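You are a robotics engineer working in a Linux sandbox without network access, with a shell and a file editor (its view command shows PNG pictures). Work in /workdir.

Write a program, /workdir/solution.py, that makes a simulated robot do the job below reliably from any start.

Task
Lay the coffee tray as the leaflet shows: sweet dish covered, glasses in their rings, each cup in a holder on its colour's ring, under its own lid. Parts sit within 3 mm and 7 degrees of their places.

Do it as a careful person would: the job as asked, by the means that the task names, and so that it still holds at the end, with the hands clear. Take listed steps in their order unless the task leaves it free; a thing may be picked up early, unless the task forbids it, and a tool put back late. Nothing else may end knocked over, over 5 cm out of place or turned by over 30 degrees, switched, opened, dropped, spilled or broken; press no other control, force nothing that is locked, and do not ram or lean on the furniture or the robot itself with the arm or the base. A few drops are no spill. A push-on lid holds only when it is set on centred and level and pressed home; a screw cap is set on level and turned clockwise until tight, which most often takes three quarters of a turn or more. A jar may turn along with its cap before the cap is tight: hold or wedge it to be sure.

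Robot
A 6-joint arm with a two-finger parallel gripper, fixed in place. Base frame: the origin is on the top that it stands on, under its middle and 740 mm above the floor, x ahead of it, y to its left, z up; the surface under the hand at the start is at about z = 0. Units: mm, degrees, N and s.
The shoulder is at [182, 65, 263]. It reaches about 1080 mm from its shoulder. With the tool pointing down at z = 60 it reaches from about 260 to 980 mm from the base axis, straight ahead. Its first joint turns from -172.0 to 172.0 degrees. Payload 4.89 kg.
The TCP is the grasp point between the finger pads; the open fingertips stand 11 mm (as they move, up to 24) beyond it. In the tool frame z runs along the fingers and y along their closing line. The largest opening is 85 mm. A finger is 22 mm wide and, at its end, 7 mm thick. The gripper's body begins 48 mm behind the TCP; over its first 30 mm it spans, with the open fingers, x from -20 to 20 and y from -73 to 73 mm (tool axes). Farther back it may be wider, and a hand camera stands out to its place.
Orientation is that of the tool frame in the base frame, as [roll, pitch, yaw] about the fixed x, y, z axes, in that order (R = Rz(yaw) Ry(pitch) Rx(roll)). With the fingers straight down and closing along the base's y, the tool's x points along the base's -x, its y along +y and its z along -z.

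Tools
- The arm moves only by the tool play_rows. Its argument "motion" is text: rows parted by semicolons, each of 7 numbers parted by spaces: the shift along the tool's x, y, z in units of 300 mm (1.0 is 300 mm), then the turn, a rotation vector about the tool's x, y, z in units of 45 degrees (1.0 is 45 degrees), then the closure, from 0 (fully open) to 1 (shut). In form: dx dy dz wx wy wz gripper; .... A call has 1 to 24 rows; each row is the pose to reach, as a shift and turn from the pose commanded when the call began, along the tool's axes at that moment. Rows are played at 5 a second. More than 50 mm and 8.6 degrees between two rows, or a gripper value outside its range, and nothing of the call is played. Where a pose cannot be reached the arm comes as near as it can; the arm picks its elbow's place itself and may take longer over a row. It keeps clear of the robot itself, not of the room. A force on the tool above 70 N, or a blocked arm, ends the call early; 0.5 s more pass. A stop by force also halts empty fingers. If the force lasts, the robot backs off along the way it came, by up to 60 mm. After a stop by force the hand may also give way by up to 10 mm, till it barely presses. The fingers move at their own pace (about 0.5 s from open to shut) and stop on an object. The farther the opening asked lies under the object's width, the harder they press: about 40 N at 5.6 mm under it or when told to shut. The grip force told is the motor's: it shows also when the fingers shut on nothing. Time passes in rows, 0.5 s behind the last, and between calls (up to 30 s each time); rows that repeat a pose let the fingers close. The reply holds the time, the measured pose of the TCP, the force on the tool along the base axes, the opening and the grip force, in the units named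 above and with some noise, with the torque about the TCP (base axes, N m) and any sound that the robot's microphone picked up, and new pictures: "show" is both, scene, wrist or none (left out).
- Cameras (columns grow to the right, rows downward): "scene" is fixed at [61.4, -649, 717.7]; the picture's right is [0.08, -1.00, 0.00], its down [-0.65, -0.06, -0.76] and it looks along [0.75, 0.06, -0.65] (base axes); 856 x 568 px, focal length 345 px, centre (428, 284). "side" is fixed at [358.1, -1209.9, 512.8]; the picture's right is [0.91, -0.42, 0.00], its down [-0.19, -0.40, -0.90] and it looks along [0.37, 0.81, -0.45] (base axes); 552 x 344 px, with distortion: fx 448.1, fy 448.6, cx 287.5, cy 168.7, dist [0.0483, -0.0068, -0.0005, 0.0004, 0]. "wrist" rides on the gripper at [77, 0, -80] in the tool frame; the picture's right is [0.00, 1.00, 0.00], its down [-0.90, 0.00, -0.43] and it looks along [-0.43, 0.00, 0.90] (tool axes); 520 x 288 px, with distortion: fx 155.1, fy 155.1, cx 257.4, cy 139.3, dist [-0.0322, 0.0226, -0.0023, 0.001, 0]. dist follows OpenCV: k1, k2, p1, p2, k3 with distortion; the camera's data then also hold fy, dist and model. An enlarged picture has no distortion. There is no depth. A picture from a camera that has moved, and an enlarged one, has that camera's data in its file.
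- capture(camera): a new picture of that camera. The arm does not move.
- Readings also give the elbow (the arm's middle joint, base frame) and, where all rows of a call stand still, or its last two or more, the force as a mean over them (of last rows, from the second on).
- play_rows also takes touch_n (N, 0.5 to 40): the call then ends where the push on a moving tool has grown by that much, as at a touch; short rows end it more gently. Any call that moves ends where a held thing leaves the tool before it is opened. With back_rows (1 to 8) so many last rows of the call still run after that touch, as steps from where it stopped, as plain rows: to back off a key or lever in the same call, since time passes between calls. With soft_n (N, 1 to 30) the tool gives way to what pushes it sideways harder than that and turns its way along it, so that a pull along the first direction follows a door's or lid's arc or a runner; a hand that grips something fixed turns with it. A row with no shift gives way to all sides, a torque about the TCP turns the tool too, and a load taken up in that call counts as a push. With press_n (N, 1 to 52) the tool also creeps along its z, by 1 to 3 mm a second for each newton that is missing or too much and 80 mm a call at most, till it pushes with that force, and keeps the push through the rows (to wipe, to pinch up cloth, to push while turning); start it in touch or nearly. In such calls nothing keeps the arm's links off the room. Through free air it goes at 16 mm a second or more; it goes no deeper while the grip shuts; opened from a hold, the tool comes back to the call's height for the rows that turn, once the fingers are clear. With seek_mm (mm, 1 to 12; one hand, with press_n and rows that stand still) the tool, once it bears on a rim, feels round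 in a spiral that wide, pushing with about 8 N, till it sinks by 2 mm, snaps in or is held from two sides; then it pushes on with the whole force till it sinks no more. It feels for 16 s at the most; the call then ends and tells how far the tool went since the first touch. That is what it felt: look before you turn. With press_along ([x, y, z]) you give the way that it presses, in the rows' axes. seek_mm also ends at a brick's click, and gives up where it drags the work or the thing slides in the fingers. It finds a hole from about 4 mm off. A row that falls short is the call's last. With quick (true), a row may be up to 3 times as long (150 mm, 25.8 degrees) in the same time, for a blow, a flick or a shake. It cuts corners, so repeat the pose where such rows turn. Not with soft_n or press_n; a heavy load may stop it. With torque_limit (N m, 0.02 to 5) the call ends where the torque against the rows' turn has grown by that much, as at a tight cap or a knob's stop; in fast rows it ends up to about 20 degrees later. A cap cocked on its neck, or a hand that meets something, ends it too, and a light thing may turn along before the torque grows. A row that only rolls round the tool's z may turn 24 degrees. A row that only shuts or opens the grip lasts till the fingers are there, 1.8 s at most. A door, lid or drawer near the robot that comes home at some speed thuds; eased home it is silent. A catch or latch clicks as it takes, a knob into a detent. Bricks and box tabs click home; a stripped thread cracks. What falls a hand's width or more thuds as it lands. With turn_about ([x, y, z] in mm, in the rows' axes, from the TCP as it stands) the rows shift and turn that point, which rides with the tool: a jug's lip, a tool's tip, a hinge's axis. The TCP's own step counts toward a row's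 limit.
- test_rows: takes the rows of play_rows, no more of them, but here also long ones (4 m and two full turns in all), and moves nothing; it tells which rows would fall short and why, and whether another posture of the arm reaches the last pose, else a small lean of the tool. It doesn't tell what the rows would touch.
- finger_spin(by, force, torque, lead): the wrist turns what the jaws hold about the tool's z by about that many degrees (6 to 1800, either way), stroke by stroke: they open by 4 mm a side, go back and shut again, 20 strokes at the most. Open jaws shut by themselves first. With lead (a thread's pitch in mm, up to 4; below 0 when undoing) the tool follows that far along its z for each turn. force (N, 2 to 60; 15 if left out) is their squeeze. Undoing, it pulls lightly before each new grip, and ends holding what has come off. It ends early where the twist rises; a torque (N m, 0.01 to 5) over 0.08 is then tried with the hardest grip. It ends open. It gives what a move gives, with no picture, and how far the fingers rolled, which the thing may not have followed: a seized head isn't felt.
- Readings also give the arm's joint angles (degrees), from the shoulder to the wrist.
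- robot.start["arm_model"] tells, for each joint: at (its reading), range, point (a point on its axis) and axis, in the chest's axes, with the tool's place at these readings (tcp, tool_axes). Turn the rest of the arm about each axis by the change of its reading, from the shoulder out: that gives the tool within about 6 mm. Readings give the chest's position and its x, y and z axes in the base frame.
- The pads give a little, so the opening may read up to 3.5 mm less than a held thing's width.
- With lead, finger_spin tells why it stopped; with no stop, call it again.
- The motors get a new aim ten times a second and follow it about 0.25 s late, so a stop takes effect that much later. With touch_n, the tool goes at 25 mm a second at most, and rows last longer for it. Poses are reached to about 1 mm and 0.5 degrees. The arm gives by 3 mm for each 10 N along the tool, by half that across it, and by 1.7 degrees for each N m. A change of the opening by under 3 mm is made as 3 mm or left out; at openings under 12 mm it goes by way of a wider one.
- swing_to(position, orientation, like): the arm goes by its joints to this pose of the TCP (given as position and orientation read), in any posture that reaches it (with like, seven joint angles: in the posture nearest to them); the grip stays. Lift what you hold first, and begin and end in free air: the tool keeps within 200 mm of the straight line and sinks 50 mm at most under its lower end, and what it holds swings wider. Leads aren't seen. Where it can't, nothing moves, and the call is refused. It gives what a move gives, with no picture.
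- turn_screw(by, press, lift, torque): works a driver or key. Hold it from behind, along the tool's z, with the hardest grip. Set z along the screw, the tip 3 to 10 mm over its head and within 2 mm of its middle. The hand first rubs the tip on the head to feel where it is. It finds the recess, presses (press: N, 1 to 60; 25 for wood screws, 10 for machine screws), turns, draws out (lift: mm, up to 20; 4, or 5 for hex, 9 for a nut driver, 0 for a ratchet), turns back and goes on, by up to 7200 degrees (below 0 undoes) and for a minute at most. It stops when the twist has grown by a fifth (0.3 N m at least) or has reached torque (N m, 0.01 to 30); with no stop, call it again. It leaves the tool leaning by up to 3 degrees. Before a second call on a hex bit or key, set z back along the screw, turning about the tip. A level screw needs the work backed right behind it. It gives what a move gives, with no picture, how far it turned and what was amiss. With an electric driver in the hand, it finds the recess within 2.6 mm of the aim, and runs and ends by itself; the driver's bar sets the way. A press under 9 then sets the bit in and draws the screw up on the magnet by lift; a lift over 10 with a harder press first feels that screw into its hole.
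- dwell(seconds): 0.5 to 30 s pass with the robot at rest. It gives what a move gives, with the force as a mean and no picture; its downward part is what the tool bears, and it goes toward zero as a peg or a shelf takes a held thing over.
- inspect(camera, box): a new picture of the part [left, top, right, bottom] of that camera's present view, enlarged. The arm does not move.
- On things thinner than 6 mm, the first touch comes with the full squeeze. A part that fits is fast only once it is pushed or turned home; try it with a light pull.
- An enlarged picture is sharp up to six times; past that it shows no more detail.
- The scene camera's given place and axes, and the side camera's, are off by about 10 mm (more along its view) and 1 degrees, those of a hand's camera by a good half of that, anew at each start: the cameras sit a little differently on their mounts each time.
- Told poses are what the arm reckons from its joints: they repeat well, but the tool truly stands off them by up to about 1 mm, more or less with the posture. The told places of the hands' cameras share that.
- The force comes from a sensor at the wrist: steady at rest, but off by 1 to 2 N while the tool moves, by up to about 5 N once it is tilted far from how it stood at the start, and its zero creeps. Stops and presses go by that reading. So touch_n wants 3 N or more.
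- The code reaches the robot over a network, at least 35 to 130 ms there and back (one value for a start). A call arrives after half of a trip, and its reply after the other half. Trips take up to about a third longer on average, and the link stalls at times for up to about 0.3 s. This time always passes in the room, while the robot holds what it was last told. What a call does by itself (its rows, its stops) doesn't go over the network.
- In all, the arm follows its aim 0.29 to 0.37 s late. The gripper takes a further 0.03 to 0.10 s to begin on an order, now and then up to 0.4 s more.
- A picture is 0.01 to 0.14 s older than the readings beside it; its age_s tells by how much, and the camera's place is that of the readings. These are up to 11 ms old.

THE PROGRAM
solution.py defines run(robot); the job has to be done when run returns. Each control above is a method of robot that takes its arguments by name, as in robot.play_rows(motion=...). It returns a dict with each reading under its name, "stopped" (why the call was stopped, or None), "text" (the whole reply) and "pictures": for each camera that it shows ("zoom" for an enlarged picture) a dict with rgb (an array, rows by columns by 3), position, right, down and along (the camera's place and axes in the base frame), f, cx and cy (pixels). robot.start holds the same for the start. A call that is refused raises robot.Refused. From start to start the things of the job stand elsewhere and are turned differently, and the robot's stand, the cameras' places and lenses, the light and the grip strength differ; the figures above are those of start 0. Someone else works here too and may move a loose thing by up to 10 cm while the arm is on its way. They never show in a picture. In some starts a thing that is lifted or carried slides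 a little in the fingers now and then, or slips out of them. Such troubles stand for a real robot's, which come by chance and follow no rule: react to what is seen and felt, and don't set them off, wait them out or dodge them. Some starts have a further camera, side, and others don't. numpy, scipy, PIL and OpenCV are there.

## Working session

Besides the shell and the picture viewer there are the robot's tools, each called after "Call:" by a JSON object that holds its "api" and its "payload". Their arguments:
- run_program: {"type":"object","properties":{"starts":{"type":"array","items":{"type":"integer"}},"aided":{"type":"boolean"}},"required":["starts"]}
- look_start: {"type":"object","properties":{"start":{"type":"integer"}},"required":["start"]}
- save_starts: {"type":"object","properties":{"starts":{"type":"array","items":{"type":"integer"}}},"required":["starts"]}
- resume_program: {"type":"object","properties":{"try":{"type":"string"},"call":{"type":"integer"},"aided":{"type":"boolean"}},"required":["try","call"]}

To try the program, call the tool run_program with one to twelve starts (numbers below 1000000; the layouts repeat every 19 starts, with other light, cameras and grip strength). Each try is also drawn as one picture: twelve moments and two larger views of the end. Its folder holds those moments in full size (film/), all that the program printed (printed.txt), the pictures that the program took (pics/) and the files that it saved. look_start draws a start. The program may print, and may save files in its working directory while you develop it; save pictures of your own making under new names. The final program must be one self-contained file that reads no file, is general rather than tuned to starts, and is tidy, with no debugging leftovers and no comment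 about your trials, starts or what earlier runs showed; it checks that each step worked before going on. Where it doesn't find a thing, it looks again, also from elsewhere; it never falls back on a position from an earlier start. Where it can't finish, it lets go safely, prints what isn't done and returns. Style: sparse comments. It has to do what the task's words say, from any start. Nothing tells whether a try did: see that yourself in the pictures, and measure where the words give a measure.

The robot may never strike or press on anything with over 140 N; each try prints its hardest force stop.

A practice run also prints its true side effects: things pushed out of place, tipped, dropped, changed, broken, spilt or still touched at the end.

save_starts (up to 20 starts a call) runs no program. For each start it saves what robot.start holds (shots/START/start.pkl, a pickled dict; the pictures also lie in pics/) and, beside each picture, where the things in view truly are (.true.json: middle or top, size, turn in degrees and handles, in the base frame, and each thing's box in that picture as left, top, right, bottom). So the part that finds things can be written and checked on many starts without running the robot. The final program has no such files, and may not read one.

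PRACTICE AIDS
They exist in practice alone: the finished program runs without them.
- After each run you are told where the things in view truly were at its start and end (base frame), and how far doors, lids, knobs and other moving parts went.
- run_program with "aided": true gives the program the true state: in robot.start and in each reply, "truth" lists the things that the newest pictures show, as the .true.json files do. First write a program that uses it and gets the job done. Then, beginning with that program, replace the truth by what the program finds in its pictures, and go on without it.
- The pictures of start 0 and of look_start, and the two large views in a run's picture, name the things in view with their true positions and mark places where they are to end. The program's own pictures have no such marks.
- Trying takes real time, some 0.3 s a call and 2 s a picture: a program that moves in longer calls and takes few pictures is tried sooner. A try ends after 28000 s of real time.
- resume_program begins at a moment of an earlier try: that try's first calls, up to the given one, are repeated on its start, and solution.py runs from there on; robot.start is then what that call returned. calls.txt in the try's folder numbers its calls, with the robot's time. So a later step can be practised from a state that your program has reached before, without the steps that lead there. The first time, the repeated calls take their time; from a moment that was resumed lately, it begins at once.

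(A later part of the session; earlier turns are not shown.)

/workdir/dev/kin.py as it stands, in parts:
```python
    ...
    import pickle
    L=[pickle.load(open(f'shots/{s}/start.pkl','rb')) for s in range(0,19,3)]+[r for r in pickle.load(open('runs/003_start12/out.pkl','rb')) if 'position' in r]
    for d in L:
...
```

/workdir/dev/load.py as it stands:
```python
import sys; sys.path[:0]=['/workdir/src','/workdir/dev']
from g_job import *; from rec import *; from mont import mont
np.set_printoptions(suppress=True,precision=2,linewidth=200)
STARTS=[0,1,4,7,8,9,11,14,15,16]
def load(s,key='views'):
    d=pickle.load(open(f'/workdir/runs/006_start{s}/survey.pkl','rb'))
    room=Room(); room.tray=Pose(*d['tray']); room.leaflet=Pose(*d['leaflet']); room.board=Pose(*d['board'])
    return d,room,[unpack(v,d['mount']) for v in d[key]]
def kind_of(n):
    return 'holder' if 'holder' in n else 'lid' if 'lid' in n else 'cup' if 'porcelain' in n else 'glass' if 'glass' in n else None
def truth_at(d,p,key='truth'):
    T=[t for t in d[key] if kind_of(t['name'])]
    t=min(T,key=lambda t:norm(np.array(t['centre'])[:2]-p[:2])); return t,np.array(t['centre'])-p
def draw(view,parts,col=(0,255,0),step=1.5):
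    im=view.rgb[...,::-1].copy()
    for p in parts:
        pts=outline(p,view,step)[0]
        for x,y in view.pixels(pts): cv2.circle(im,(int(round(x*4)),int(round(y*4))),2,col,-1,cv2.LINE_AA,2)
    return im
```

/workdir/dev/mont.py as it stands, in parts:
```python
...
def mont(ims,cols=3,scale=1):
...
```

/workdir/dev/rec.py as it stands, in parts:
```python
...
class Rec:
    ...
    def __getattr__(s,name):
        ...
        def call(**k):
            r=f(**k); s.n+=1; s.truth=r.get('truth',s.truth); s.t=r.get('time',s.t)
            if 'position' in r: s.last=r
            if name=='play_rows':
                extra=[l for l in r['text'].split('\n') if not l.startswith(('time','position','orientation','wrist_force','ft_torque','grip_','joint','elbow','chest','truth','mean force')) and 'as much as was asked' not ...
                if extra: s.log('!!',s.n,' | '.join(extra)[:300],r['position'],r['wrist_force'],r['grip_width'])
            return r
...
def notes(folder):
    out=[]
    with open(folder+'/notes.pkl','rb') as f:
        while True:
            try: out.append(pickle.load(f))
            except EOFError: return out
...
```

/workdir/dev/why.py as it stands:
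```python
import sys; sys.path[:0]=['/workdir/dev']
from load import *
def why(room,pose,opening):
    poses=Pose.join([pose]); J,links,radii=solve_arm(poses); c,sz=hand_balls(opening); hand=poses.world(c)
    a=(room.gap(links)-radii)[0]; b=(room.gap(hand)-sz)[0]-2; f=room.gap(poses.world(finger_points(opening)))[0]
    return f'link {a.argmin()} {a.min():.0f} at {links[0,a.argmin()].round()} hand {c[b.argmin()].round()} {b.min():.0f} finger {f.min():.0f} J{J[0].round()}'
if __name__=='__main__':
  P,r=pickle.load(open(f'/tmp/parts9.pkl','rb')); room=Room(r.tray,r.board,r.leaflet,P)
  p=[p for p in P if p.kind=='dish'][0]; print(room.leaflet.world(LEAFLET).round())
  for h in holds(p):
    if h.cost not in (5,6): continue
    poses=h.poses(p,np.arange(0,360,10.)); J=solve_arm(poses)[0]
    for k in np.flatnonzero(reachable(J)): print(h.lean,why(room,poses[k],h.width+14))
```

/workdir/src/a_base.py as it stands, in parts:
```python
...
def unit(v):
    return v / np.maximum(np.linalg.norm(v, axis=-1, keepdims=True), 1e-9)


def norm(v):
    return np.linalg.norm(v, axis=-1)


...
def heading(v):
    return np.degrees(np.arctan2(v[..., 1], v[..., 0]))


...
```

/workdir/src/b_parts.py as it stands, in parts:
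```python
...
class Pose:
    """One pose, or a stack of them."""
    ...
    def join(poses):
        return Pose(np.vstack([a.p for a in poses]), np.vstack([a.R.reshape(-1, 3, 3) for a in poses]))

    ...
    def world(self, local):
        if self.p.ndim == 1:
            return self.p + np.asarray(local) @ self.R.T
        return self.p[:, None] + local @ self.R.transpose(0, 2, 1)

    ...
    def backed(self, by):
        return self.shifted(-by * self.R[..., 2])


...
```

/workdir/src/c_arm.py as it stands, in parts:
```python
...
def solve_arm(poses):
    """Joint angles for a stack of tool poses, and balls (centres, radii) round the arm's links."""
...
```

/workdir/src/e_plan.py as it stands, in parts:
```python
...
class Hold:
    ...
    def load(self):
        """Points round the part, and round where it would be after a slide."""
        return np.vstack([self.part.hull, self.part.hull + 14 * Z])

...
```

Call:
{"api": "run_program", "payload": {"starts": [9,1,8,11]}}

```text
start 9: the program ran to its end; ended at 624 s after 466 calls; force stops 0; side effects: none; picture: runs/021_start9/film.png
truly, at the start (base frame, mm): coffee tray middle [635.0, -310.0, 19.0], turned 90.0 degrees; cup holder middle [538.0, -528.0, 35.0], turned 90.0 degrees; blue porcelain cup middle [504.0, -18.0, 36.0], turned 142.0 degrees; blue cup lid middle [627.0, -722.0, 34.0], turned -173.0 degrees; small water glass middle [620.0, -630.0, 45.0], turned 154.0 degrees; cup holder middle [676.0, -14.0, 35.0], turned -108.0 degrees; red porcelain cup middle [607.0, -510.0, 36.0], turned -175.0 degrees; red cup lid middle [808.0, -297.0, 34.0], turned 128.0 degrees; small water glass middle [538.0, -700.0, 45.0], turned 90.0 degrees; cup holder middle [709.0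, -609.0, 35.0], turned 57.0 degrees; green porcelain cup middle [548.0, 58.0, 36.0], turned 93.0 degrees; green cup lid middle [718.0, -700.0, 34.0], turned 90.0 degrees; small water glass middle [538.0, -92.0, 45.0], turned 90.0 degrees; cup holder middle [628.0, -92.0, 35.0], turned 90.0 degrees; yellow porcelain cup middle [816.0, -562.0, 36.0], turned -93.0 degrees; yellow cup lid middle [802.0, -11.0, 34.0], turned 85.0 degrees
truly, at the end (base frame, mm): coffee tray middle [635.0, -310.0, 19.0], turned 90.0 degrees; cup holder middle [698.0, -348.0, 39.0], turned 70.0 degrees; blue porcelain cup middle [699.0, -423.0, 53.0], turned 122.0 degrees; blue cup lid middle [698.0, -422.0, 93.0], turned -153.0 degrees; small water glass middle [565.0, -424.0, 49.0], turned 162.0 degrees; cup holder middle [699.0, -197.0, 39.0], turned -117.0 degrees; red porcelain cup middle [699.0, -347.0, 53.0], turned -164.0 degrees; red cup lid middle [699.0, -347.0, 93.0], turned 118.0 degrees; small water glass middle [564.0, -197.0, 49.0], turned 109.0 degrees; cup holder middle [698.0, -423.0, 39.0], turned 67.0 degrees; green porcelain cup middle [699.0, -272.0, 53.0], turned 62.0 degrees; green cup lid middle [698.0, -271.0, 93.0], turned 110.0 degrees; small water glass middle [564.0, -348.0, 49.0], turned 71.0 degrees; cup holder middle [699.0, -272.0, 39.0], turned 10.0 degrees; yellow porcelain cup middle [698.0, -197.0, 53.0], turned -84.0 degrees; yellow cup lid middle [698.0, -197.0, 93.0], turned 65.0 degrees
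the glass is not where it was
the tray is laid
real 724

start 1: the program ran to its end; ended at 702 s after 500 calls; force stops 0; side effects: none; picture: runs/021_start1/film.png
truly, at the start (base frame, mm): coffee tray middle [548.0, -279.0, 19.0], turned 45.0 degrees; cup holder middle [226.0, -340.0, 23.0], turned 101.0 degrees; blue porcelain cup middle [672.0, 39.0, 36.0], turned 159.0 degrees; blue cup lid middle [512.0, -570.0, 34.0], turned -102.0 degrees; small water glass middle [334.0, -485.0, 45.0], turned -49.0 degrees; cup holder middle [843.0, -144.0, 35.0], turned 60.0 degrees; red porcelain cup middle [389.0, -429.0, 36.0], turned 45.0 degrees; red cup lid middle [818.0, -252.0, 34.0], turned 140.0 degrees; small water glass middle [186.0, -367.0, 18.0], turned 32.0 degrees; cup holder middle [283.0, -528.0, 35.0], turned -40.0 degrees; green porcelain cup middle [813.0, 44.0, 36.0], turned -41.0 degrees; green cup lid middle [402.0, -663.0, 34.0], turned 179.0 degrees; small water glass middle [642.0, -75.0, 45.0], turned -96.0 degrees; cup holder middle [697.0, -120.0, 35.0], turned 45.0 degrees; yellow porcelain cup middle [392.0, -553.0, 36.0], turned 45.0 degrees; yellow cup lid middle [730.0, -21.0, 34.0], turned -18.0 degrees
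truly, at the end (base frame, mm): coffee tray middle [548.0, -279.0, 19.0], turned 45.0 degrees; cup holder middle [673.0, -246.0, 39.0], turned 174.0 degrees; blue porcelain cup middle [514.0, -404.0, 53.0], turned 120.0 degrees; blue cup lid middle [514.0, -404.0, 93.0], turned -92.0 degrees; small water glass middle [420.0, -309.0, 49.0], turned -29.0 degrees; cup holder middle [620.0, -298.0, 39.0], turned -39.0 degrees; red porcelain cup middle [566.0, -351.0, 53.0], turned 65.0 degrees; red cup lid middle [566.0, -351.0, 93.0], turned 120.0 degrees; small water glass middle [578.0, -149.0, 49.0], turned 2.0 degrees; cup holder middle [514.0, -405.0, 39.0], turned -11.0 degrees; green porcelain cup middle [620.0, -298.0, 53.0], turned -71.0 degrees; green cup lid middle [619.0, -298.0, 93.0], turned -151.0 degrees; small water glass middle [473.0, -257.0, 49.0], turned -56.0 degrees; cup holder middle [567.0, -351.0, 39.0], turned -45.0 degrees; yellow porcelain cup middle [673.0, -245.0, 53.0], turned 86.0 degrees; yellow cup lid middle [673.0, -245.0, 93.0], turned -38.0 degrees
the dish is not where it was
the tray is laid
real 811

start 8: the program ran to its end; ended at 695 s after 485 calls; force stops 0; side effects: none; picture: runs/021_start8/film.png
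truly, at the start (base frame, mm): coffee tray middle [725.0, -315.0, 19.0], turned 45.0 degrees; cup holder middle [634.0, -524.0, 35.0], turned -147.0 degrees; blue porcelain cup middle [1014.0, -173.0, 36.0], turned -153.0 degrees; blue cup lid middle [554.0, -450.0, 34.0], turned 49.0 degrees; small water glass middle [564.0, -602.0, 45.0], turned 30.0 degrees; cup holder middle [946.0, -93.0, 35.0], turned 147.0 degrees; red porcelain cup middle [666.0, -628.0, 36.0], turned -22.0 degrees; red cup lid middle [938.0, -219.0, 34.0], turned 45.0 degrees; small water glass middle [480.0, -528.0, 45.0], turned 88.0 degrees; cup holder middle [418.0, -578.0, 35.0], turned -28.0 degrees; green porcelain cup middle [996.0, -34.0, 36.0], turned 45.0 degrees; green cup lid middle [424.0, -441.0, 34.0], turned -34.0 degrees; small water glass middle [823.0, -103.0, 45.0], turned 17.0 degrees; cup holder middle [874.0, -156.0, 35.0], turned 45.0 degrees; yellow porcelain cup middle [796.0, -481.0, 36.0], turned 134.0 degrees; yellow cup lid middle [1070.0, -110.0, 34.0], turned 102.0 degrees
truly, at the end (base frame, mm): coffee tray middle [725.0, -315.0, 19.0], turned 45.0 degrees; cup holder middle [849.0, -281.0, 39.0], turned -112.0 degrees; blue porcelain cup middle [690.0, -438.0, 53.0], turned -164.0 degrees; blue cup lid middle [691.0, -438.0, 93.0], turned 59.0 degrees; small water glass middle [701.0, -239.0, 49.0], turned 120.0 degrees; cup holder middle [797.0, -333.0, 39.0], turned 77.0 degrees; red porcelain cup middle [744.0, -386.0, 53.0], turned 17.0 degrees; red cup lid middle [744.0, -386.0, 93.0], turned 25.0 degrees; small water glass middle [596.0, -345.0, 49.0], turned 108.0 degrees; cup holder middle [690.0, -439.0, 39.0], turned -8.0 degrees; green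 porcelain cup middle [798.0, -333.0, 53.0], turned 35.0 degrees; green cup lid middle [798.0, -331.0, 93.0], turned -4.0 degrees; small water glass middle [649.0, -291.0, 49.0], turned 17.0 degrees; cup holder middle [743.0, -387.0, 39.0], turned 85.0 degrees; yellow porcelain cup middle [849.0, -280.0, 53.0], turned 144.0 degrees; yellow cup lid middle [850.0, -280.0, 93.0], turned 82.0 degrees
stopped in row 6: the held thing left the tool; the commanded pose is now the measured one
the holder slipped out
the tray is laid
real 808

start 11: the program ran to its end; ended at 648 s after 445 calls; force stops 0; side effects: none; picture: runs/021_start11/film.png
truly, at the start (base frame, mm): coffee tray middle [654.0, -315.0, 19.0], turned 45.0 degrees; cup holder middle [310.0, -540.0, 35.0], turned -118.0 degrees; blue porcelain cup middle [724.0, 25.0, 23.0], turned -169.0 degrees; blue cup lid middle [665.0, -556.0, 34.0], turned 59.0 degrees; small water glass middle [397.0, -468.0, 45.0], turned 179.0 degrees; cup holder middle [913.0, -293.0, 35.0], turned 142.0 degrees; red porcelain cup middle [735.0, -480.0, 36.0], turned -60.0 degrees; red cup lid middle [837.0, -382.0, 34.0], turned 175.0 degrees; small water glass middle [513.0, -677.0, 45.0], turned 62.0 degrees; cup holder middle [363.0, -602.0, 35.0], turned -56.0 degrees; green porcelain cup middle [991.0, -223.0, 36.0], turned -73.0 degrees; green cup lid middle [316.0, -430.0, 28.0], turned -127.0 degrees; small water glass middle [747.0, -108.0, 45.0], turned 133.0 degrees; cup holder middle [803.0, -156.0, 35.0], turned 45.0 degrees; yellow porcelain cup middle [456.0, -544.0, 36.0], turned 40.0 degrees; yellow cup lid middle [864.0, -95.0, 34.0], turned 45.0 degrees
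truly, at the end (base frame, mm): coffee tray middle [654.0, -315.0, 19.0], turned 45.0 degrees; cup holder middle [779.0, -281.0, 39.0], turned -70.0 degrees; blue porcelain cup middle [620.0, -441.0, 53.0], turned 14.0 degrees; blue cup lid middle [620.0, -441.0, 93.0], turned 59.0 degrees; small water glass middle [526.0, -345.0, 49.0], turned -161.0 degrees; cup holder middle [673.0, -387.0, 39.0], turned 162.0 degrees; red porcelain cup middle [673.0, -387.0, 53.0], turned -60.0 degrees; red cup lid middle [674.0, -387.0, 93.0], turned 165.0 degrees; small water glass middle [684.0, -185.0, 49.0], turned 102.0 degrees; cup holder middle [620.0, -440.0, 39.0], turned -26.0 degrees; green porcelain cup middle [727.0, -334.0, 53.0], turned -52.0 degrees; green cup lid middle [726.0, -334.0, 93.0], turned -76.0 degrees; small water glass middle [578.0, -292.0, 49.0], turned 123.0 degrees; cup holder middle [726.0, -333.0, 39.0], turned -25.0 degrees; yellow porcelain cup middle [779.0, -280.0, 53.0], turned 70.0 degrees; yellow cup lid middle [778.0, -280.0, 93.0], turned 25.0 degrees
stopped in row 2: the arm was blocked (forearm on something outside); the commanded pose is now the measured one
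the tray is laid
real 765
```

```bash
cd /workdir; for s in 9 1 8 11; do echo "== $s"; grep -n -B6 -A4 -E "TROUBLE" runs/021_start$s/log.txt | cut -c1-220; done; echo; grep -c . runs/021_start11/log.txt; grep -h "touch" runs/021_start*/log.txt | awk '{print $2}' | sort | uniq -c
```

```text
== 9
40-
41-MOVE glass [620.4 -630.9 12.0] 0.00 lean 0.00 cost 0.00 True #128 t173
42-  refit glass 0.65 0.67 [0.2 0.2 0.9] 0.31 #130 t176
43-look glass [-0.5 -0.3 0.0] 0.00 0.65 #130 t176
44-  refit glass 0.05 0.07 [1.4 -2.7 3.0] 12.55 #133 t179
45-look glass [0.7 -3.7 0.0] 0.00 0.05 #133 t179
46:TROUBLE the glass is not where it was #133 t179
47-  refit blue lid 0.76 0.76 [0.0 -0.2 -0.7] 0.30 #145 t188
48-  refit red cup 0.72 0.72 [0.4 -0.3 0.5] 1.36 #145 t188
49-  refit holder 0.77 0.77 [-0.1 0.2 -0.5] 0.08 #145 t188
50-  refit green lid 0.67 0.68 [1.1 -0.8 -2.7] 0.99 #145 t188
== 1
2-
3-MOVE dish [561.3 -498.7 12.0] 0.00 lean 0.00 cost 0.00 True #70 t68
4-  refit dish 0.69 0.72 [-0.2 0.3 0.6] 1.18 #72 t102
5-look dish [-0.3 -0.5 0.0] 0.00 0.69 #72 t102
6-  refit dish 0.09 0.10 [-0.7 -0.2 0.1] 3.06 #75 t104
7-look dish [-0.0 -0.9 0.0] 0.00 0.09 #75 t104
8:TROUBLE the dish is not where it was #75 t104
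9-  refit blue lid 0.76 0.76 [-0.2 -0.5 -1.6] 0.17 #87 t114
10-  refit yellow cup 0.77 0.77 [-0.0 -0.0 0.1] 0.26 #87 t114
11-  refit red cup 0.73 0.73 [-0.3 0.0 -0.5] 0.29 #87 t114
12-  refit green lid 0.64 0.64 [-0.1 -0.1 -0.2] 0.33 #87 t114
== 8
92-  refit holder 0.66 0.67 [-0.0 -0.0 0.2] 0.43 #207 t301
93-look holder [-0.3 -0.4 0.0] 0.00 0.66 #207 t301
94-  refit holder 0.66 0.66 [0.4 -0.2 -0.3] 0.58 #210 t304
95-look holder [-0.4 -0.1 0.0] 0.00 0.66 #210 t304
96-grip 54.89 53.30 25.90 [-0.4 0.7 3.2] #213 t309
97-!! 215 stopped in row 6: the held thing left the tool; the commanded pose is now the measured one [702.5, -459.0, 141.7] [0.4, -0.2, 0.5] 46.6
98:TROUBLE stopped in row 6: the held thing left the tool; the commanded pose is now the measured one #215 t312
99-  refit cover 0.60 0.60 [0.0 0.0 -0.1] 0.19 #227 t322
100-  refit glass 0.63 0.63 [0.3 0.3 -0.6] 0.47 #227 t322
101-  refit glass 0.64 0.64 [0.0 0.1 0.1] 0.43 #227 t322
102-  refit glass 0.54 0.55 [-0.0 -0.1 -1.1] 0.90 #227 t322
== 11
138-look blue cup [0.5 -0.0 -0.2] 83.08 0.69 #265 t388
139-grip 49.96 49.30 26.40 [-1.1 -2.6 -1.2] #268 t394
140-held [2.5 0.6 -0.0] 0.61 free [1.0 0.9 1.4] 0.98 0.68 #272 t404
141-held [-0.1 -0.4 0.0] 0.61 free [-1.4 0.2 1.0] 1.45 0.67 #275 t408
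142-touch True [-0.2 0.4 3.2] [1.6 8.6 3.3] #275 t408
143-!! 278 the forearm leant on something, up to 23 N | stops so far: 1 | stopped in row 2: the arm was blocked (forearm on something outside); the commanded pose is now the measured one [373.0, -469.0, 67.9] [1.2, 8.4, 
144:TROUBLE stopped in row 2: the arm was blocked (forearm on something outside); the commanded pose is now the measured one #278 t413
145-!! 279 the forearm leant on something, up to 16 N | stops so far: 1 [373.5, -469.6, 68.0] [1.0, 8.7, 2.3] 64.0
146-!! 280 the forearm leant on something, up to 36 N | stops so far: 2 | stopped in row 3: the arm was blocked (forearm on something outside); the commanded pose is now the measured one [370.7, -472.6, 69.6] [0.8, 8.4, 
147-
148-MOVE blue cup [423.8 -424.3 12.0] 0.00 lean 0.00 cost 0.00 True #280 t415

348
     78 True
```

View /workdir/runs/021_start11/film.png

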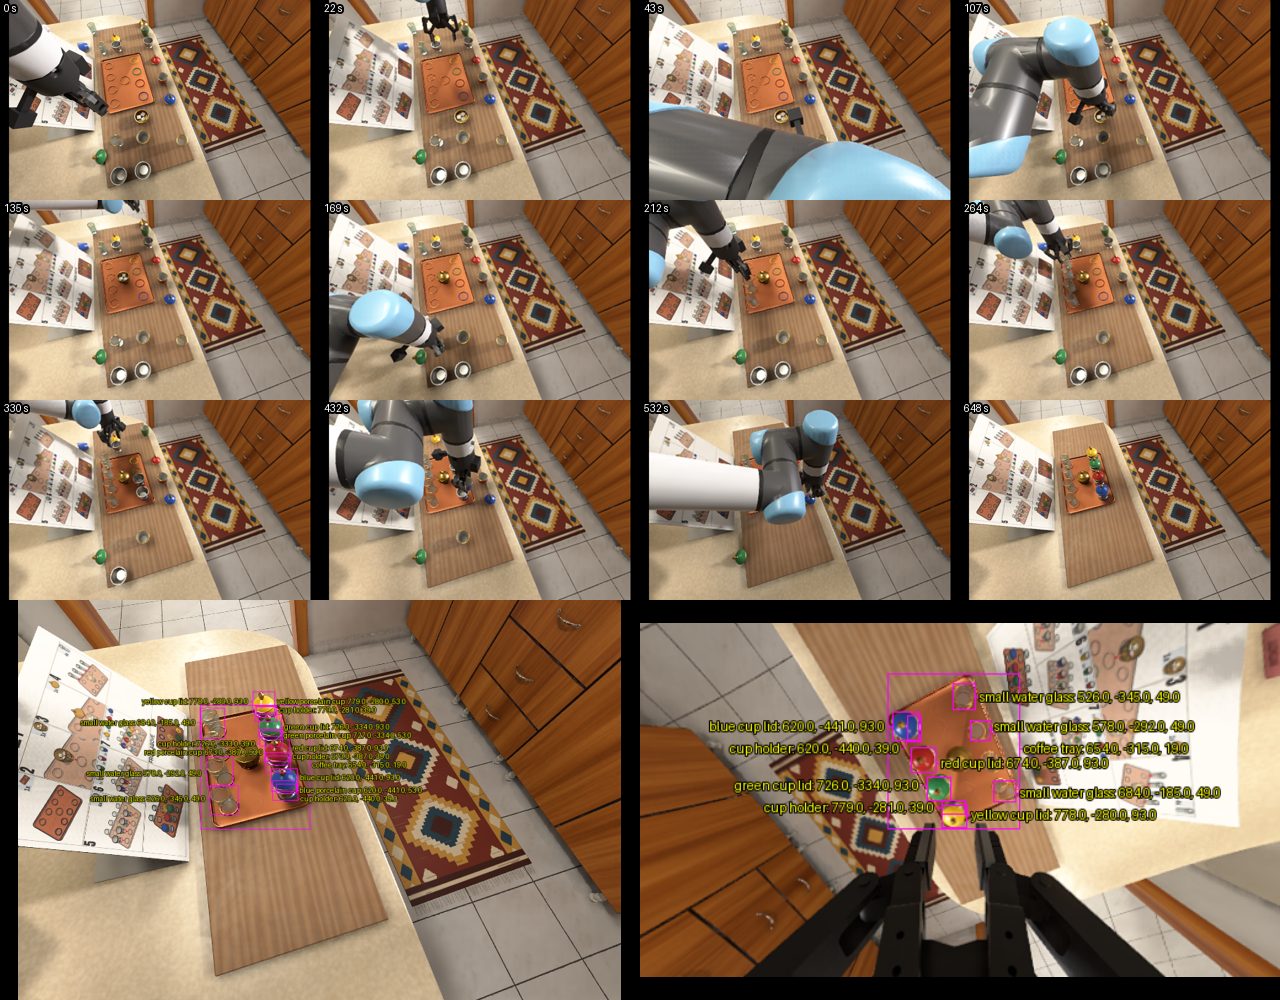

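```bash
cd /workdir; sed -n '274,283p' runs/021_start11/calls.txt | cut -c1-260; grep -n "^!!" runs/021_start*/log.txt | cut -c1-330; cat runs/021_start11/pics/000_scene.json 2>/dev/null | head -c 600; ls runs/021_start11/pics | head -5; python - <<'EOF'
import sys; sys.path[:0]=['/workdir/dev']
from why import *
N=notes('/workdir/runs/021_start11')
n=[n for n in N if n['n']==275 and n['views']][0]; hand=Pose(*n['views'][0]['hand']); room=n['room']
print(room.leaflet.world(LEAFLET).round(), hand.p, hand.R)
for b in (0,25,70):
    pose=hand.backed(b); J,L,r=solve_arm(Pose.join([pose]))
    print(b,J.round(),(room.gap(L)-r).round())
print(L.round())
EOF
```

```text
274 408.2 s play_rows
275 408.4 s inspect
276 410.1 s play_rows
277 411.6 s play_rows
278 412.8 s play_rows
279 414.1 s play_rows
280 415.2 s play_rows
281 420.5 s play_rows
282 420.6 s inspect
283 421.9 s play_rows
runs/021_start11/log.txt:21:!! 96 the upper arm leant on something, up to 11 N [1054.5, -157.6, 65.0] [0.0, 2.4, 0.6] 27.5
runs/021_start11/log.txt:22:!! 97 the upper arm leant on something, up to 14 N [1055.6, -157.6, 64.8] [0.0, 1.5, 1.2] 13.4
runs/021_start11/log.txt:24:!! 98 the upper arm leant on something, up to 16 N [1054.8, -156.8, 83.5] [0.1, 2.3, -0.4] 13.4
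runs/021_start11/log.txt:143:!! 278 the forearm leant on something, up to 23 N | stops so far: 1 | stopped in row 2: the arm was blocked (forearm on something outside); the commanded pose is now the measured one [373.0, -469.0, 67.9] [1.2, 8.4, 2.4] 64.0
runs/021_start11/log.txt:145:!! 279 the forearm leant on something, up to 16 N | stops so far: 1 [373.5, -469.6, 68.0] [1.0, 8.7, 2.3] 64.0
runs/021_start11/log.txt:146:!! 280 the forearm leant on something, up to 36 N | stops so far: 2 | stopped in row 3: the arm was blocked (forearm on something outside); the commanded pose is now the measured one [370.7, -472.6, 69.6] [0.8, 8.4, 2.3] 64.0
runs/021_start11/log.txt:149:!! 281 the forearm leant on something, up to 14 N | stops so far: 2 [423.6, -424.5, 154.2] [0.0, 0.3, -0.6] 64.0
runs/021_start11/log.txt:152:!! 283 stops so far: 2 [423.5, -424.6, 154.1] [0.1, 0.0, -0.7] 64.0
runs/021_start11/log.txt:153:!! 284 stops so far: 2 [423.1, -424.1, 94.0] [-0.3, -0.2, -0.4] 64.0
runs/021_start11/log.txt:156:!! 286 stops so far: 2 [423.1, -424.1, 93.9] [-0.1, 0.0, -0.3] 64.0
runs/021_start11/log.txt:157:!! 287 stops so far: 2 [423.6, -423.8, 68.6] [0.3, 0.0, -0.7] 64.0
runs/021_start11/log.txt:158:!! 288 stops so far: 2 [423.6, -423.8, 69.0] [0.1, 0.2, -0.8] 50.6
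runs/021_start11/log.txt:160:!! 289 stops so far: 2 [424.0, -424.2, 89.1] [0.0, -0.1, -1.5] 50.6
runs/021_start11/log.txt:161:!! 290 stops so far: 2 [624.1, -463.5, 158.0] [-0.2, -0.1, -1.1] 50.6
runs/021_start11/log.txt:164:!! 293 stops so far: 2 [619.1, -439.7, 141.4] [-0.2, -0.1, -1.4] 50.6
runs/021_start11/log.txt:165:!! 294 stops so far: 2 [619.4, -440.1, 86.1] [0.0, -0.1, -0.4] 50.6
runs/021_start11/log.txt:168:!! 296 stops so far: 2 [619.4, -440.1, 86.1] [0.2, -0.2, -0.8] 64.0
runs/021_start11/log.txt:169:!! 297 stops so far: 2 [619.3, -439.7, 111.0] [0.2, 0.0, -1.0] 64.0
runs/021_start11/log.txt:170:!! 298 stops so far: 2 [619.1, -439.8, 156.2] [-0.1, -0.2, -1.0] 64.0
runs/021_start11/log.txt:175:!! 300 stops so far: 2 [734.1, -478.9, 153.7] [-0.2, 0.2, -1.0] 64.0
runs/021_start11/log.txt:178:!! 302 stops so far: 2 [733.9, -479.0, 153.7] [-0.2, 0.1, -0.9] 64.0
runs/021_start11/log.txt:179:!! 303 stops so far: 2 [733.7, -479.0, 94.1] [0.0, 0.2, -0.4] 64.0
runs/021_start11/log.txt:182:!! 305 stops so far: 2 [733.7, -478.9, 94.2] [0.2, 0.0, -0.4] 64.0
runs/021_start11/log.txt:183:!! 306 stops so far: 2 [734.5, -478.5, 69.0] [0.4, 0.0, -0.7] 64.0
runs/021_start11/log.txt:184:!! 307 stops so far: 2 [734.5, -478.5, 69.4] [-0.2, 0.1, 1.9] 49.6
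runs/021_start11/log.txt:186:!! 308 stops so far: 2 [734.6, -478.3, 88.5] [0.1, -0.2, -1.5] 49.6
runs/021_start11/log.txt:187:!! 309 stops so far: 2 [677.5, -408.8, 157.5] [0.0, -0.2, -1.0] 49.6
runs/021_start11/log.txt:190:!! 312 stops so far: 2 [672.1, -385.7, 142.3] [0.1, -0.3, -1.0] 49.6
runs/021_start11/log.txt:191:!! 313 stops so far: 2 [672.2, -385.6, 86.6] [0.0, 0.1, -0.1] 49.6
runs/021_start11/log.txt:194:!! 315 stops so far: 2 [672.2, -385.6, 86.5] [-0.1, 0.0, -0.6] 64.3
runs/021_start11/log.txt:195:!! 316 stops so far: 2 [672.1, -385.3, 111.3] [0.0, -0.3, -0.8] 64.3
runs/021_start11/log.txt:196:!! 317 stops so far: 2 [671.9, -385.0, 156.1] [0.4, 0.0, -1.0] 64.3
runs/021_start11/log.txt:201:!! 319 stops so far: 2 [969.7, -214.0, 150.6] [0.1, 0.9, -0.5] 64.3
runs/021_start11/log.txt:204:!! 321 stops so far: 2 [969.9, -215.4, 150.6] [-0.1, 0.8, -0.6] 64.3
runs/021_start11/log.txt:205:!! 322 stops so far: 2 [982.8, -220.1, 92.5] [0.1, 0.7, 0.0] 64.3
runs/021_start11/log.txt:208:!! 324 stops so far: 2 [982.7, -220.1, 92.5] [-0.2, 0.7, -0.1] 64.3
runs/021_start11/log.txt:209:!! 325 stops so far: 2 [988.7, -222.6, 67.7] [-0.1, 0.8, -0.2] 64.3
runs/021_start11/log.txt:210:!! 326 stops so far: 2 [988.4, -222.6, 68.6] [0.1, 0.7, -0.2] 49.9
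runs/021_start11/log.txt:212:!! 327 stops so far: 2 [988.6, -222.4, 87.8] [-0.4, 1.0, -1.1] 49.9
runs/021_start11/log.txt:213:!! 328 stops so far: 2 [731.8, -332.4, 157.4] [0.3, 1.1, -0.6] 49.9
runs/021_start11/log.txt:216:!! 331 stops so far: 2 [724.1, -332.9, 140.8] [0.1, 1.7, -0.5] 49.9
runs/021_start11/log.txt:217:!! 332 stops so far: 2 [724.4, -332.9, 85.5] [0.5, 1.1, 0.7] 49.9
runs/021_start11/log.txt:220:!! 334 stops so far: 2 [725.1, -332.5, 85.5] [0.3, 1.1, -0.1] 64.3
runs/021_start11/log.txt:221:!! 335 stops so far: 2 [718.5, -332.8, 110.3] [0.6, 0.9, -0.6] 64.3
runs/021_start11/log.txt:222:!! 336 stops so far: 2 [707.6, -332.0, 152.9] [0.8, 1.0, -0.6] 64.3
runs/021_start11/log.txt:227:!! 338 stops so far: 2 [456.0, -541.7, 154.6] [0.3, 0.2, -0.9] 64.3
runs/021_start11/log.txt:230:!! 340 stops so far: 2 [456.4, -541.4, 154.5] [0.3, 0.0, -0.9] 64.3
runs/021_start11/log.txt:231:!! 341 stops so far: 2 [456.8, -541.8, 94.5] [0.2, 0.1, -0.8] 64.3
runs/021_start11/log.txt:234:!! 343 stops so far: 2 [456.8, -541.9, 94.7] [0.2, 0.0, -0.5] 64.3
runs/021_start11/log.txt:235:!! 344 stops so far: 2 [456.3, -542.3, 69.6] [-0.1, -0.3, -0.7] 64.3
runs/021_start11/log.txt:236:!! 345 stops so far: 2 [456.4, -542.3, 69.8] [-0.1, -0.1, -0.6] 49.6
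runs/021_start11/log.txt:238:!! 346 stops so far: 2 [456.4, -542.4, 89.5] [0.2, 0.0, -1.4] 49.6
runs/021_start11/log.txt:239:!! 347 stops so far: 2 [803.3, -280.2, 157.1] [0.1, -0.1, -0.8] 49.6
runs/021_start11/log.txt:242:!! 350 stops so far: 2 [778.9, -279.2, 142.4] [0.3, -0.5, -1.1] 49.6
runs/021_start11/log.txt:243:!! 351 stops so far: 2 [778.9, -279.5, 86.8] [0.0, -0.2, 0.1] 49.6
runs/021_start11/log.txt:246:!! 353 stops so far: 2 [778.9, -279.5, 86.7] [0.0, 0.0, -0.1] 64.3
runs/021_start11/log.txt:247:!! 354 stops so far: 2 [778.8, -279.4, 111.8] [0.1, 0.1, -0.9] 64.3
runs/021_start11/log.txt:248:!! 355 stops so far: 2 [779.4, -278.2, 156.9] [0.0, -0.2, -0.7] 64.3
runs/021_start11/log.txt:253:!! 357 stops so far: 2 [665.7, -553.5, 150.6] [-0.1, -0.1, -0.4] 28.5
runs/021_start11/log.txt:256:!! 359 stops so far: 2 [665.2, -555.0, 151.0] [0.1, 0.0, -0.9] 28.5
runs/021_start11/log.txt:257:!! 360 stops so far: 2 [665.4, -554.9, 91.1] [0.0, 0.4, -0.5] 28.5
runs/021_start11/log.txt:260:!! 362 stops so far: 2 [665.4, -554.9, 91.2] [0.1, 0.4, -0.5] 28.5
runs/021_start11/log.txt:261:!! 363 stops so far: 2 [665.1, -554.5, 66.1] [0.3, -0.2, -0.4] 28.5
runs/021_start11/log.txt:262:!! 364 stops so far: 2 [665.2, -554.4, 66.1] [0.1, 0.1, -0.5] 13.4
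runs/021_start11/log.txt:264:!! 365 stops so far: 2 [665.0, -554.4, 85.7] [-0.2, -0.3, -1.1] 13.4
runs/021_start11/log.txt:265:!! 366 stops so far: 2 [641.9, -447.2, 170.3] [0.3, -0.1, -1.2] 13.4
runs/021_start11/log.txt:268:!! 369 stops so far: 2 [619.9, -439.7, 156.1] [0.0, -0.1, -1.0] 13.4
runs/021_start11/log.txt:269:!! 370 stops so far: 2 [620.1, -439.5, 125.3] [0.5, -0.1, 0.2] 13.4
runs/021_start11/log.txt:272:!! 372 stops so far: 2 [620.1, -439.5, 125.3] [0.5, 0.2, -0.7] 27.5
runs/021_start11/log.txt:273:!! 373 stops so far: 2 [620.1, -439.5, 149.9] [0.5, -0.1, -1.0] 27.5
runs/021_start11/log.txt:274:!! 374 stops so far: 2 [619.6, -438.7, 195.2] [0.2, 0.1, -0.7] 27.5
runs/021_start11/log.txt:279:!! 376 stops so far: 2 [836.5, -380.4, 148.5] [0.2, 0.0, -0.6] 27.5
runs/021_start11/log.txt:282:!! 378 stops so far: 2 [837.0, -381.1, 149.0] [0.3, 0.3, -0.8] 27.5
runs/021_start11/log.txt:283:!! 379 stops so far: 2 [837.2, -381.0, 88.8] [0.1, -0.4, -0.7] 27.5
runs/021_start11/log.txt:286:!! 381 stops so far: 2 [837.2, -381.0, 88.9] [0.1, -0.1, -0.8] 27.5
runs/021_start11/log.txt:287:!! 382 stops so far: 2 [836.7, -380.8, 64.4] [0.2, -0.5, -0.3] 27.5
runs/021_start11/log.txt:288:!! 383 stops so far: 2 [836.8, -380.8, 64.6] [0.2, -0.5, -0.5] 13.4
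runs/021_start11/log.txt:290:!! 384 stops so far: 2 [836.8, -381.1, 84.2] [0.5, -0.1, -1.3] 13.4
runs/021_start11/log.txt:291:!! 385 stops so far: 2 [695.3, -393.9, 169.4] [0.5, 0.0, -0.9] 13.4
runs/021_start11/log.txt:294:!! 388 stops so far: 2 [672.9, -386.4, 153.1] [0.5, 0.0, -1.0] 13.4
runs/021_start11/log.txt:295:!! 389 stops so far: 2 [673.4, -386.6, 123.2] [0.1, -0.3, 0.1] 13.4
runs/021_start11/log.txt:298:!! 391 stops so far: 2 [673.4, -386.5, 123.1] [0.2, -0.4, -0.3] 27.5
runs/021_start11/log.txt:299:!! 392 stops so far: 2 [673.4, -386.1, 148.4] [0.3, -0.1, -1.2] 27.5
runs/021_start11/log.txt:300:!! 393 stops so far: 2 [673.6, -387.1, 193.0] [0.4, -0.2, -1.2] 27.5
runs/021_start11/log.txt:305:!! 395 stops so far: 2 [269.6, -399.3, 131.7] [-0.1, 1.2, 0.1] 27.5
runs/021_start11/log.txt:307:!! 397 stops so far: 2 [270.5, -401.2, 132.8] [-0.5, 1.4, -0.6] 27.5
runs/021_start11/log.txt:308:!! 398 stops so far: 2 [294.8, -415.2, 78.9] [-0.6, 1.5, 0.0] 27.5
runs/021_start11/log.txt:310:!! 400 stops so far: 2 [294.8, -415.2, 78.9] [-0.6, 1.3, -0.2] 27.5
runs/021_start11/log.txt:311:!! 401 stops so far: 2 [305.4, -421.7, 56.5] [-0.6, 1.1, -0.2] 27.5
runs/021_start11/log.txt:312:!! 402 stops so far: 2 [305.3, -421.4, 56.3] [-0.5, 1.3, 0.1] 13.4
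runs/021_start11/log.txt:314:!! 403 stops so far: 2 [305.0, -421.5, 76.3] [-0.3, 1.3, -0.9] 13.4
runs/021_start11/log.txt:315:!! 404 stops so far: 2 [731.4, -318.8, 169.4] [0.8, 0.4, -0.7] 13.4
runs/021_start11/log.txt:318:!! 407 stops so far: 2 [725.5, -336.0, 154.7] [1.0, 0.9, -0.7] 13.4
runs/021_start11/log.txt:319:!! 408 stops so far: 2 [725.9, -336.1, 123.9] [0.7, 0.7, 0.3] 13.4
runs/021_start11/log.txt:322:!! 410 stops so far: 2 [725.9, -336.0, 123.9] [0.9, 0.7, -0.4] 28.5
runs/021_start11/log.txt:323:!! 411 stops so far: 2 [724.7, -339.0, 148.3] [0.8, 1.0, -0.9] 28.5
runs/021_start11/log.txt:324:!! 412 stops so far: 2 [722.8, -343.8, 193.7] [0.7, 0.7, -1.2] 28.5
runs/021_start11/log.txt:329:!! 414 stops so far: 2 [862.4, -93.4, 151.0] [0.2, -0.1, -0.9] 28.5
runs/021_start11/log.txt:332:!! 416 stops so far: 2 [862.9, -94.3, 151.0] [0.1, 0.1, -0.4] 28.5
runs/021_start11/log.txt:333:!! 417 stops so far: 2 [863.1, -94.0, 90.7] [0.0, 0.3, -0.7] 28.5
runs/021_start11/log.txt:336:!! 419 stops so far: 2 [863.2, -93.9, 90.8] [0.0, 0.4, -0.8] 28.5
runs/021_start11/log.txt:337:!! 420 stops so far: 2 [863.3, -94.1, 65.6] [0.4, -0.5, -0.8] 28.5
runs/021_start11/log.txt:338:!! 421 stops so far: 2 [863.3, -94.1, 65.6] [0.4, -0.1, -0.4] 13.4
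runs/021_start11/log.txt:340:!! 422 stops so far: 2 [862.9, -93.8, 85.7] [0.3, 0.3, -1.7] 13.4
runs/021_start11/log.txt:341:!! 423 stops so far: 2 [785.7, -257.4, 170.7] [0.5, 0.0, -1.1] 13.4
runs/021_start11/log.txt:344:!! 426 stops so far: 2 [777.6, -279.4, 155.0] [0.4, -0.1, -1.3] 13.4
runs/021_start11/log.txt:345:!! 427 stops so far: 2 [777.6, -278.9, 124.4] [0.5, -0.1, 0.0] 13.4
runs/021_start11/log.txt:348:!! 429 stops so far: 2 [777.6, -278.9, 124.3] [0.3, -0.1, -0.7] 27.5
runs/021_start11/log.txt:349:!! 430 stops so far: 2 [777.3, -279.2, 149.2] [0.5, -0.1, -1.5] 27.5
runs/021_start11/log.txt:350:!! 431 stops so far: 2 [777.3, -279.3, 194.4] [0.2, -0.4, -1.1] 27.5
runs/021_start11/log.txt:353:!! 433 stops so far: 2 [777.2, -279.4, 194.3] [0.3, -0.3, -1.1] 27.5
runs/021_start11/log.txt:354:!! 434 stops so far: 2 [777.5, -280.1, 233.9] [0.3, -0.2, -1.6] 27.5
runs/021_start11/log.txt:355:!! 435 stops so far: 2 [660.4, -335.5, 217.4] [0.9, 0.1, -0.7] 27.5
runs/021_start11/log.txt:356:!! 440 stops so far: 2 [674.3, -308.7, 217.2] [-0.2, -1.4, -1.2] 27.5
runs/021_start11/log.txt:367:!! 445 stops so far: 2 [673.5, -309.0, 399.6] [-0.1, -1.3, -1.6] 27.5
runs/021_start8/log.txt:97:!! 215 stopped in row 6: the held thing left the tool; the commanded pose is now the measured one [702.5, -459.0, 141.7] [0.4, -0.2, 0.5] 46.6
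{"position": [406.0, -646.8, 554.6], "right": [0.4659, -0.8848, 0.0], "down": [-0.7911, -0.4165, -0.448], "along": [0.3964, 0.2087, -0.8941], "f": 367.5, "cx": 428.0, "cy": 284.0, "age_s": 0.125}000_scene.json
000_scene.png
000_side.json
000_side.png
000_wrist.json
[[ 390. -340.    0.]
 [ 695.  -51.    0.]
 [ 592.   57.  258.]
 [ 287. -231.  258.]] [ 414.1 -432.6   56.4] [[ 0.14  0.64  0.75]
 [ 0.11 -0.77  0.63]
 [ 0.98 -0.   -0.17]]
0 [[-86.  54.  91.  72.  38.  14.]] [[266. 227. 199. 267. 256. 250. 247. 249. 256. 239. 206. 174. 140. 140. 140. 133. 158.  97.  42.  50.  30.  18.  67.  56.  72.  88. 105. 122. 140. 159. 177. 196.]]
25 [[-88.  54.  89.  69.  39.  13.]] [[270. 231. 202. 273. 266. 261. 261. 264. 272. 241. 210. 178. 145. 145. 145. 145. 169. 104.  47.  55.  43.  22.  66.  55.  71.  87. 105. 123. 142. 160. 180. 199.]]
70 [[-91.  55.  85.  65.  42.  11.]] [[278. 237. 207. 285. 281. 281. 285. 292. 275. 245. 215. 185. 153. 153. 153. 153. 180. 113.  55.  62.  51.  41.  64.  53.  70.  87. 106. 125. 144. 164. 183. 203.]]
[[[  52. -348.  507.]
  [ 137. -350.  507.]
  [ 217. -352.  507.]
  [  58. -374.  477.]
  [  57. -399.  447.]
  [  57. -424.  417.]
  [  56. -450.  387.]
  [  56. -475.  357.]
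  [  55. -500.  327.]
  [  54. -525.  297.]
  [  54. -551.  267.]
  [  53. -576.  237.]
  [  23. -601.  207.]
  [  75. -602.  207.]
  [ 127. -603.  207.]
  [ 179. -604.  207.]
  [ 180. -597.  236.]
  [ 179. -615.  169.]
  [ 179. -630.  111.]
  [ 158. -648.  115.]
  [ 209. -605.  104.]
  [ 245. -574.   95.]
  [ 195. -125.  348.]
  [ 195. -146.  363.]
  [ 194. -167.  377.]
  [ 193. -188.  392.]
  [ 193. -209.  407.]
  [ 192. -230.  421.]
  [ 192. -251.  436.]
  [ 191. -271.  451.]
  [ 191. -292.  465.]
  [ 190. -313.  480.]]]
```

```bash
cd /workdir; sed -i "s/'mean force'))/'mean force','stops so far'))/" dev/rec.py; python - <<'EOF'
import sys; sys.path[:0]=['/workdir/dev']
from why import *
import json
N=notes('/workdir/runs/021_start11')
for n in N:
    if n['views'] and 90<n['n']<100: 
        hand=Pose(*n['views'][0]['hand']); room=n['room']; print(n['n'],hand.p)
        if n['words'][0]=='look': last=hand
pose=Pose(np.array([1054.5,-157.6,65.0]),last.R); J,L,r=solve_arm(Pose.join([pose])); print(J,(room.gap(L)-r).round(1)[0,-10:])
C=room.leaflet.world(LEAFLET); edge=C[2]+(C[3]-C[2])*np.linspace(0,1,400)[:,None]
a,b=L[0,-9],L[0,-1]; d=unit(b-a); e=edge-a; D=norm(e-np.outer(e@d,d)); print(D.min(),edge[D.argmin()])
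print(open('runs/021_start11/pics/000_side.json').read())
a=cv2.imread('runs/021_start11/pics/000_scene.png'); b=cv2.imread('runs/021_start11/pics/000_side.png')
cv2.imwrite('/tmp/m.png',mont([a,cv2.resize(b,None,fx=1.6,fy=1.6)],2))
EOF
ls runs/021_start11/pics | sed -n 1,24p | tr '\n' ' '
```

```text
91 [1015.7 -150.6  138.3]
94 [1043.4 -155.4   85.6]
[[-17.49  79.55  26.45 133.81  86.54  -6.71]] [186.5 164.6 142.7 120.8  98.9  77.   55.1  33.2  17.   21.6]
85.72995163301692 [521.17 -10.08 258.  ]
{"position": [84.0, -1414.3, 622.1], "right": [0.8726, -0.4884, 0.0], "down": [-0.1942, -0.3471, -0.9175], "along": [0.4481, 0.8006, -0.3977], "f": 472.4, "cx": 287.5, "cy": 168.7, "fy": 473.0, "dist": [0.0483, -0.0068, -0.0005, 0.0004, 0], "model": "radial", "age_s": 0.105}
000_scene.json 000_scene.png 000_side.json 000_side.png 000_wrist.json 000_wrist.png 002_scene.json 002_scene.png 004_zoom.json 004_zoom.png 007_zoom.json 007_zoom.png 009_zoom.json 009_zoom.png 012_zoom.json 012_zoom.png 014_zoom.json 014_zoom.png 017_zoom.json 017_zoom.png 020_zoom.json 020_zoom.png 022_zoom.json 022_zoom.png 
```

View /tmp/m.png

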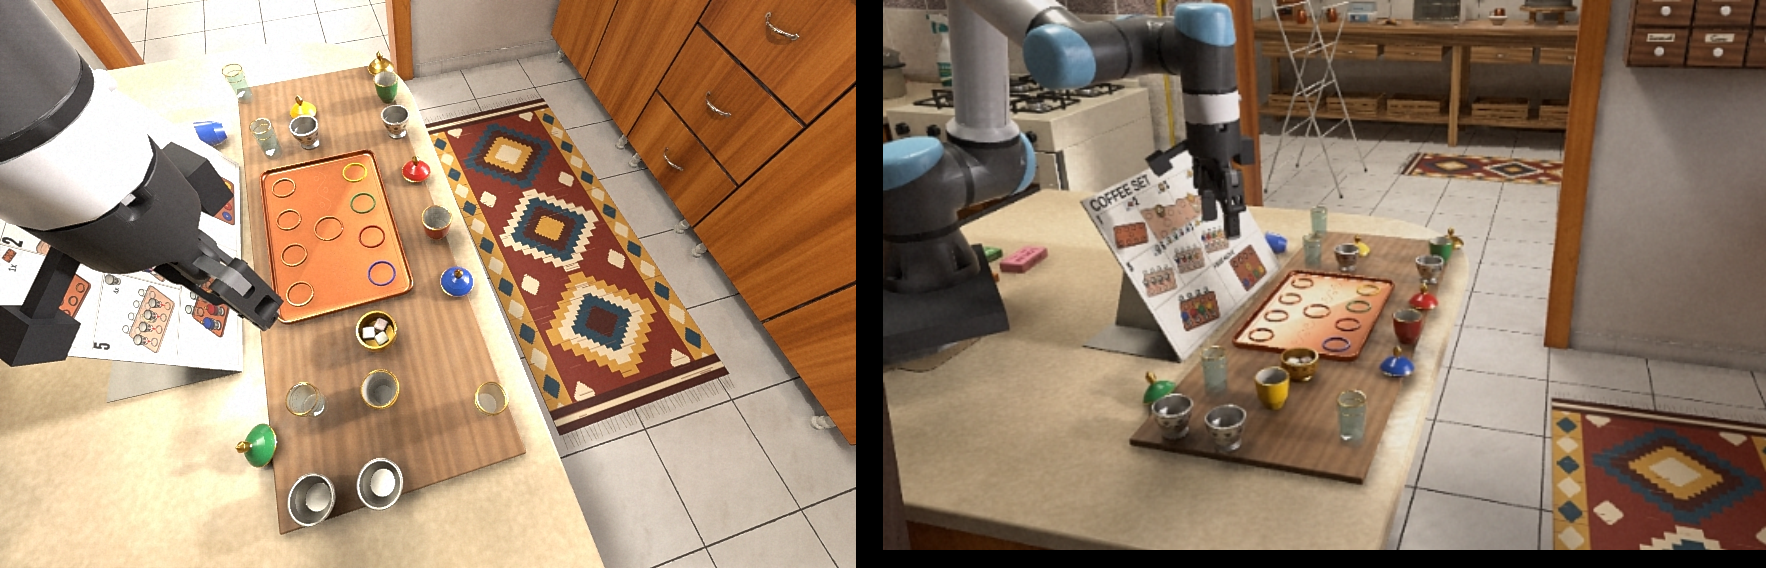

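```bash
cd /workdir; python - <<'EOF'
import sys; sys.path[:0]=['/workdir/dev']
from why import *
import json,glob,os
N=notes('/workdir/runs/021_start11')
n=[n for n in N if n['n']==94 and n['views']][0]; last=Pose(*n['views'][0]['hand']); room=n['room']
pose=Pose(np.array([1054.5,-157.6,65.0]),last.R); J,L,r=solve_arm(Pose.join([pose])); print((room.gap(L)-r).round()[0]); print(L[0,:3].round(),L[0,-10:].round())
for f in sorted(glob.glob('shots/*/start.pkl'),key=lambda f:int(f.split('/')[1])):
    d=pickle.load(open(f,'rb')); P=d['pictures']
    print(f.split('/')[1],np.round(P['scene']['position']),np.round(heading(np.array(P['scene']['along']))),np.round(P['side']['position']) if 'side' in P else None)
ims=[]
for s in (0,1,2,3,4,5,6,7,8,9,10,12):
    d=pickle.load(open(f'shots/{s}/start.pkl','rb')); P=d['pictures']
    if 'side' in P:
        im=P['side']['rgb'][...,::-1].copy(); cv2.putText(im,str(s),(5,20),0,.7,(0,255,0),2); ims.append(im)
cv2.imwrite('/tmp/m.png',mont(ims,3))
EOF
```

```text
[  6.   6.   6.  39.  62.  85. 108. 131. 154. 177. 176. 165. 152. 155. 166. 166. 150. 183. 211. 238. 178. 136. 187. 165. 143. 121.  99.  77.  55.  33.  17.  22.]
[[ 459. -126.  340.]
 [ 484.  -45.  340.]
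 [ 508.   32.  340.]] [[241.  88. 290.]
 [265.  80. 295.]
 [289.  73. 299.]
 [313.  65. 304.]
 [337.  58. 308.]
 [361.  50. 313.]
 [385.  42. 318.]
 [408.  35. 322.]
 [432.  27. 327.]
 [456.  20. 332.]]
0 [  61. -649.  718.] 5.0 [  358. -1210.   513.]
1 [  52. -642.  715.] 75.0 [  332. -1486.   407.]
2 [  57. -642.  558.] 47.0 [  314. -1525.   494.]
3 [ 408. -646.  555.] 29.0 [1470.   83.  522.]
4 [ 405. -495.  715.] 42.0 [1546. -294.  490.]
5 [ 405. -499.  714.] 10.0 [  706. -1364.   348.]
6 [ 402. -642.  715.] 74.0 [1611. -216.  331.]
7 [  61. -502.  718.] -11.0 [  580. -1215.   414.]
8 [ 399. -641.  556.] 95.0 [1576. -100.  497.]
9 [ 227. -492.  717.] 48.0 [1263.  248.  511.]
10 [  61. -502.  718.] -10.0 [1440.  -19.  355.]
11 [ 406. -647.  555.] 28.0 [   84. -1414.   622.]
12 [ 398. -642.  715.] 104.0 [  496. -1266.   491.]
13 [ 403. -643.  715.] 67.0 [1560. -234.  464.]
14 [  61. -503.  558.] -16.0 [  367. -1064.   539.]
15 [ 228. -497.  716.] 21.0 [1612.   77.  409.]
16 [ 399. -495.  714.] 103.0 [  242. -1153.   424.]
17 [ 408. -499.  555.] 8.0 [1837. -147.  581.]
18 [ 230. -647.  717.] 15.0 [  388. -1083.   463.]
```

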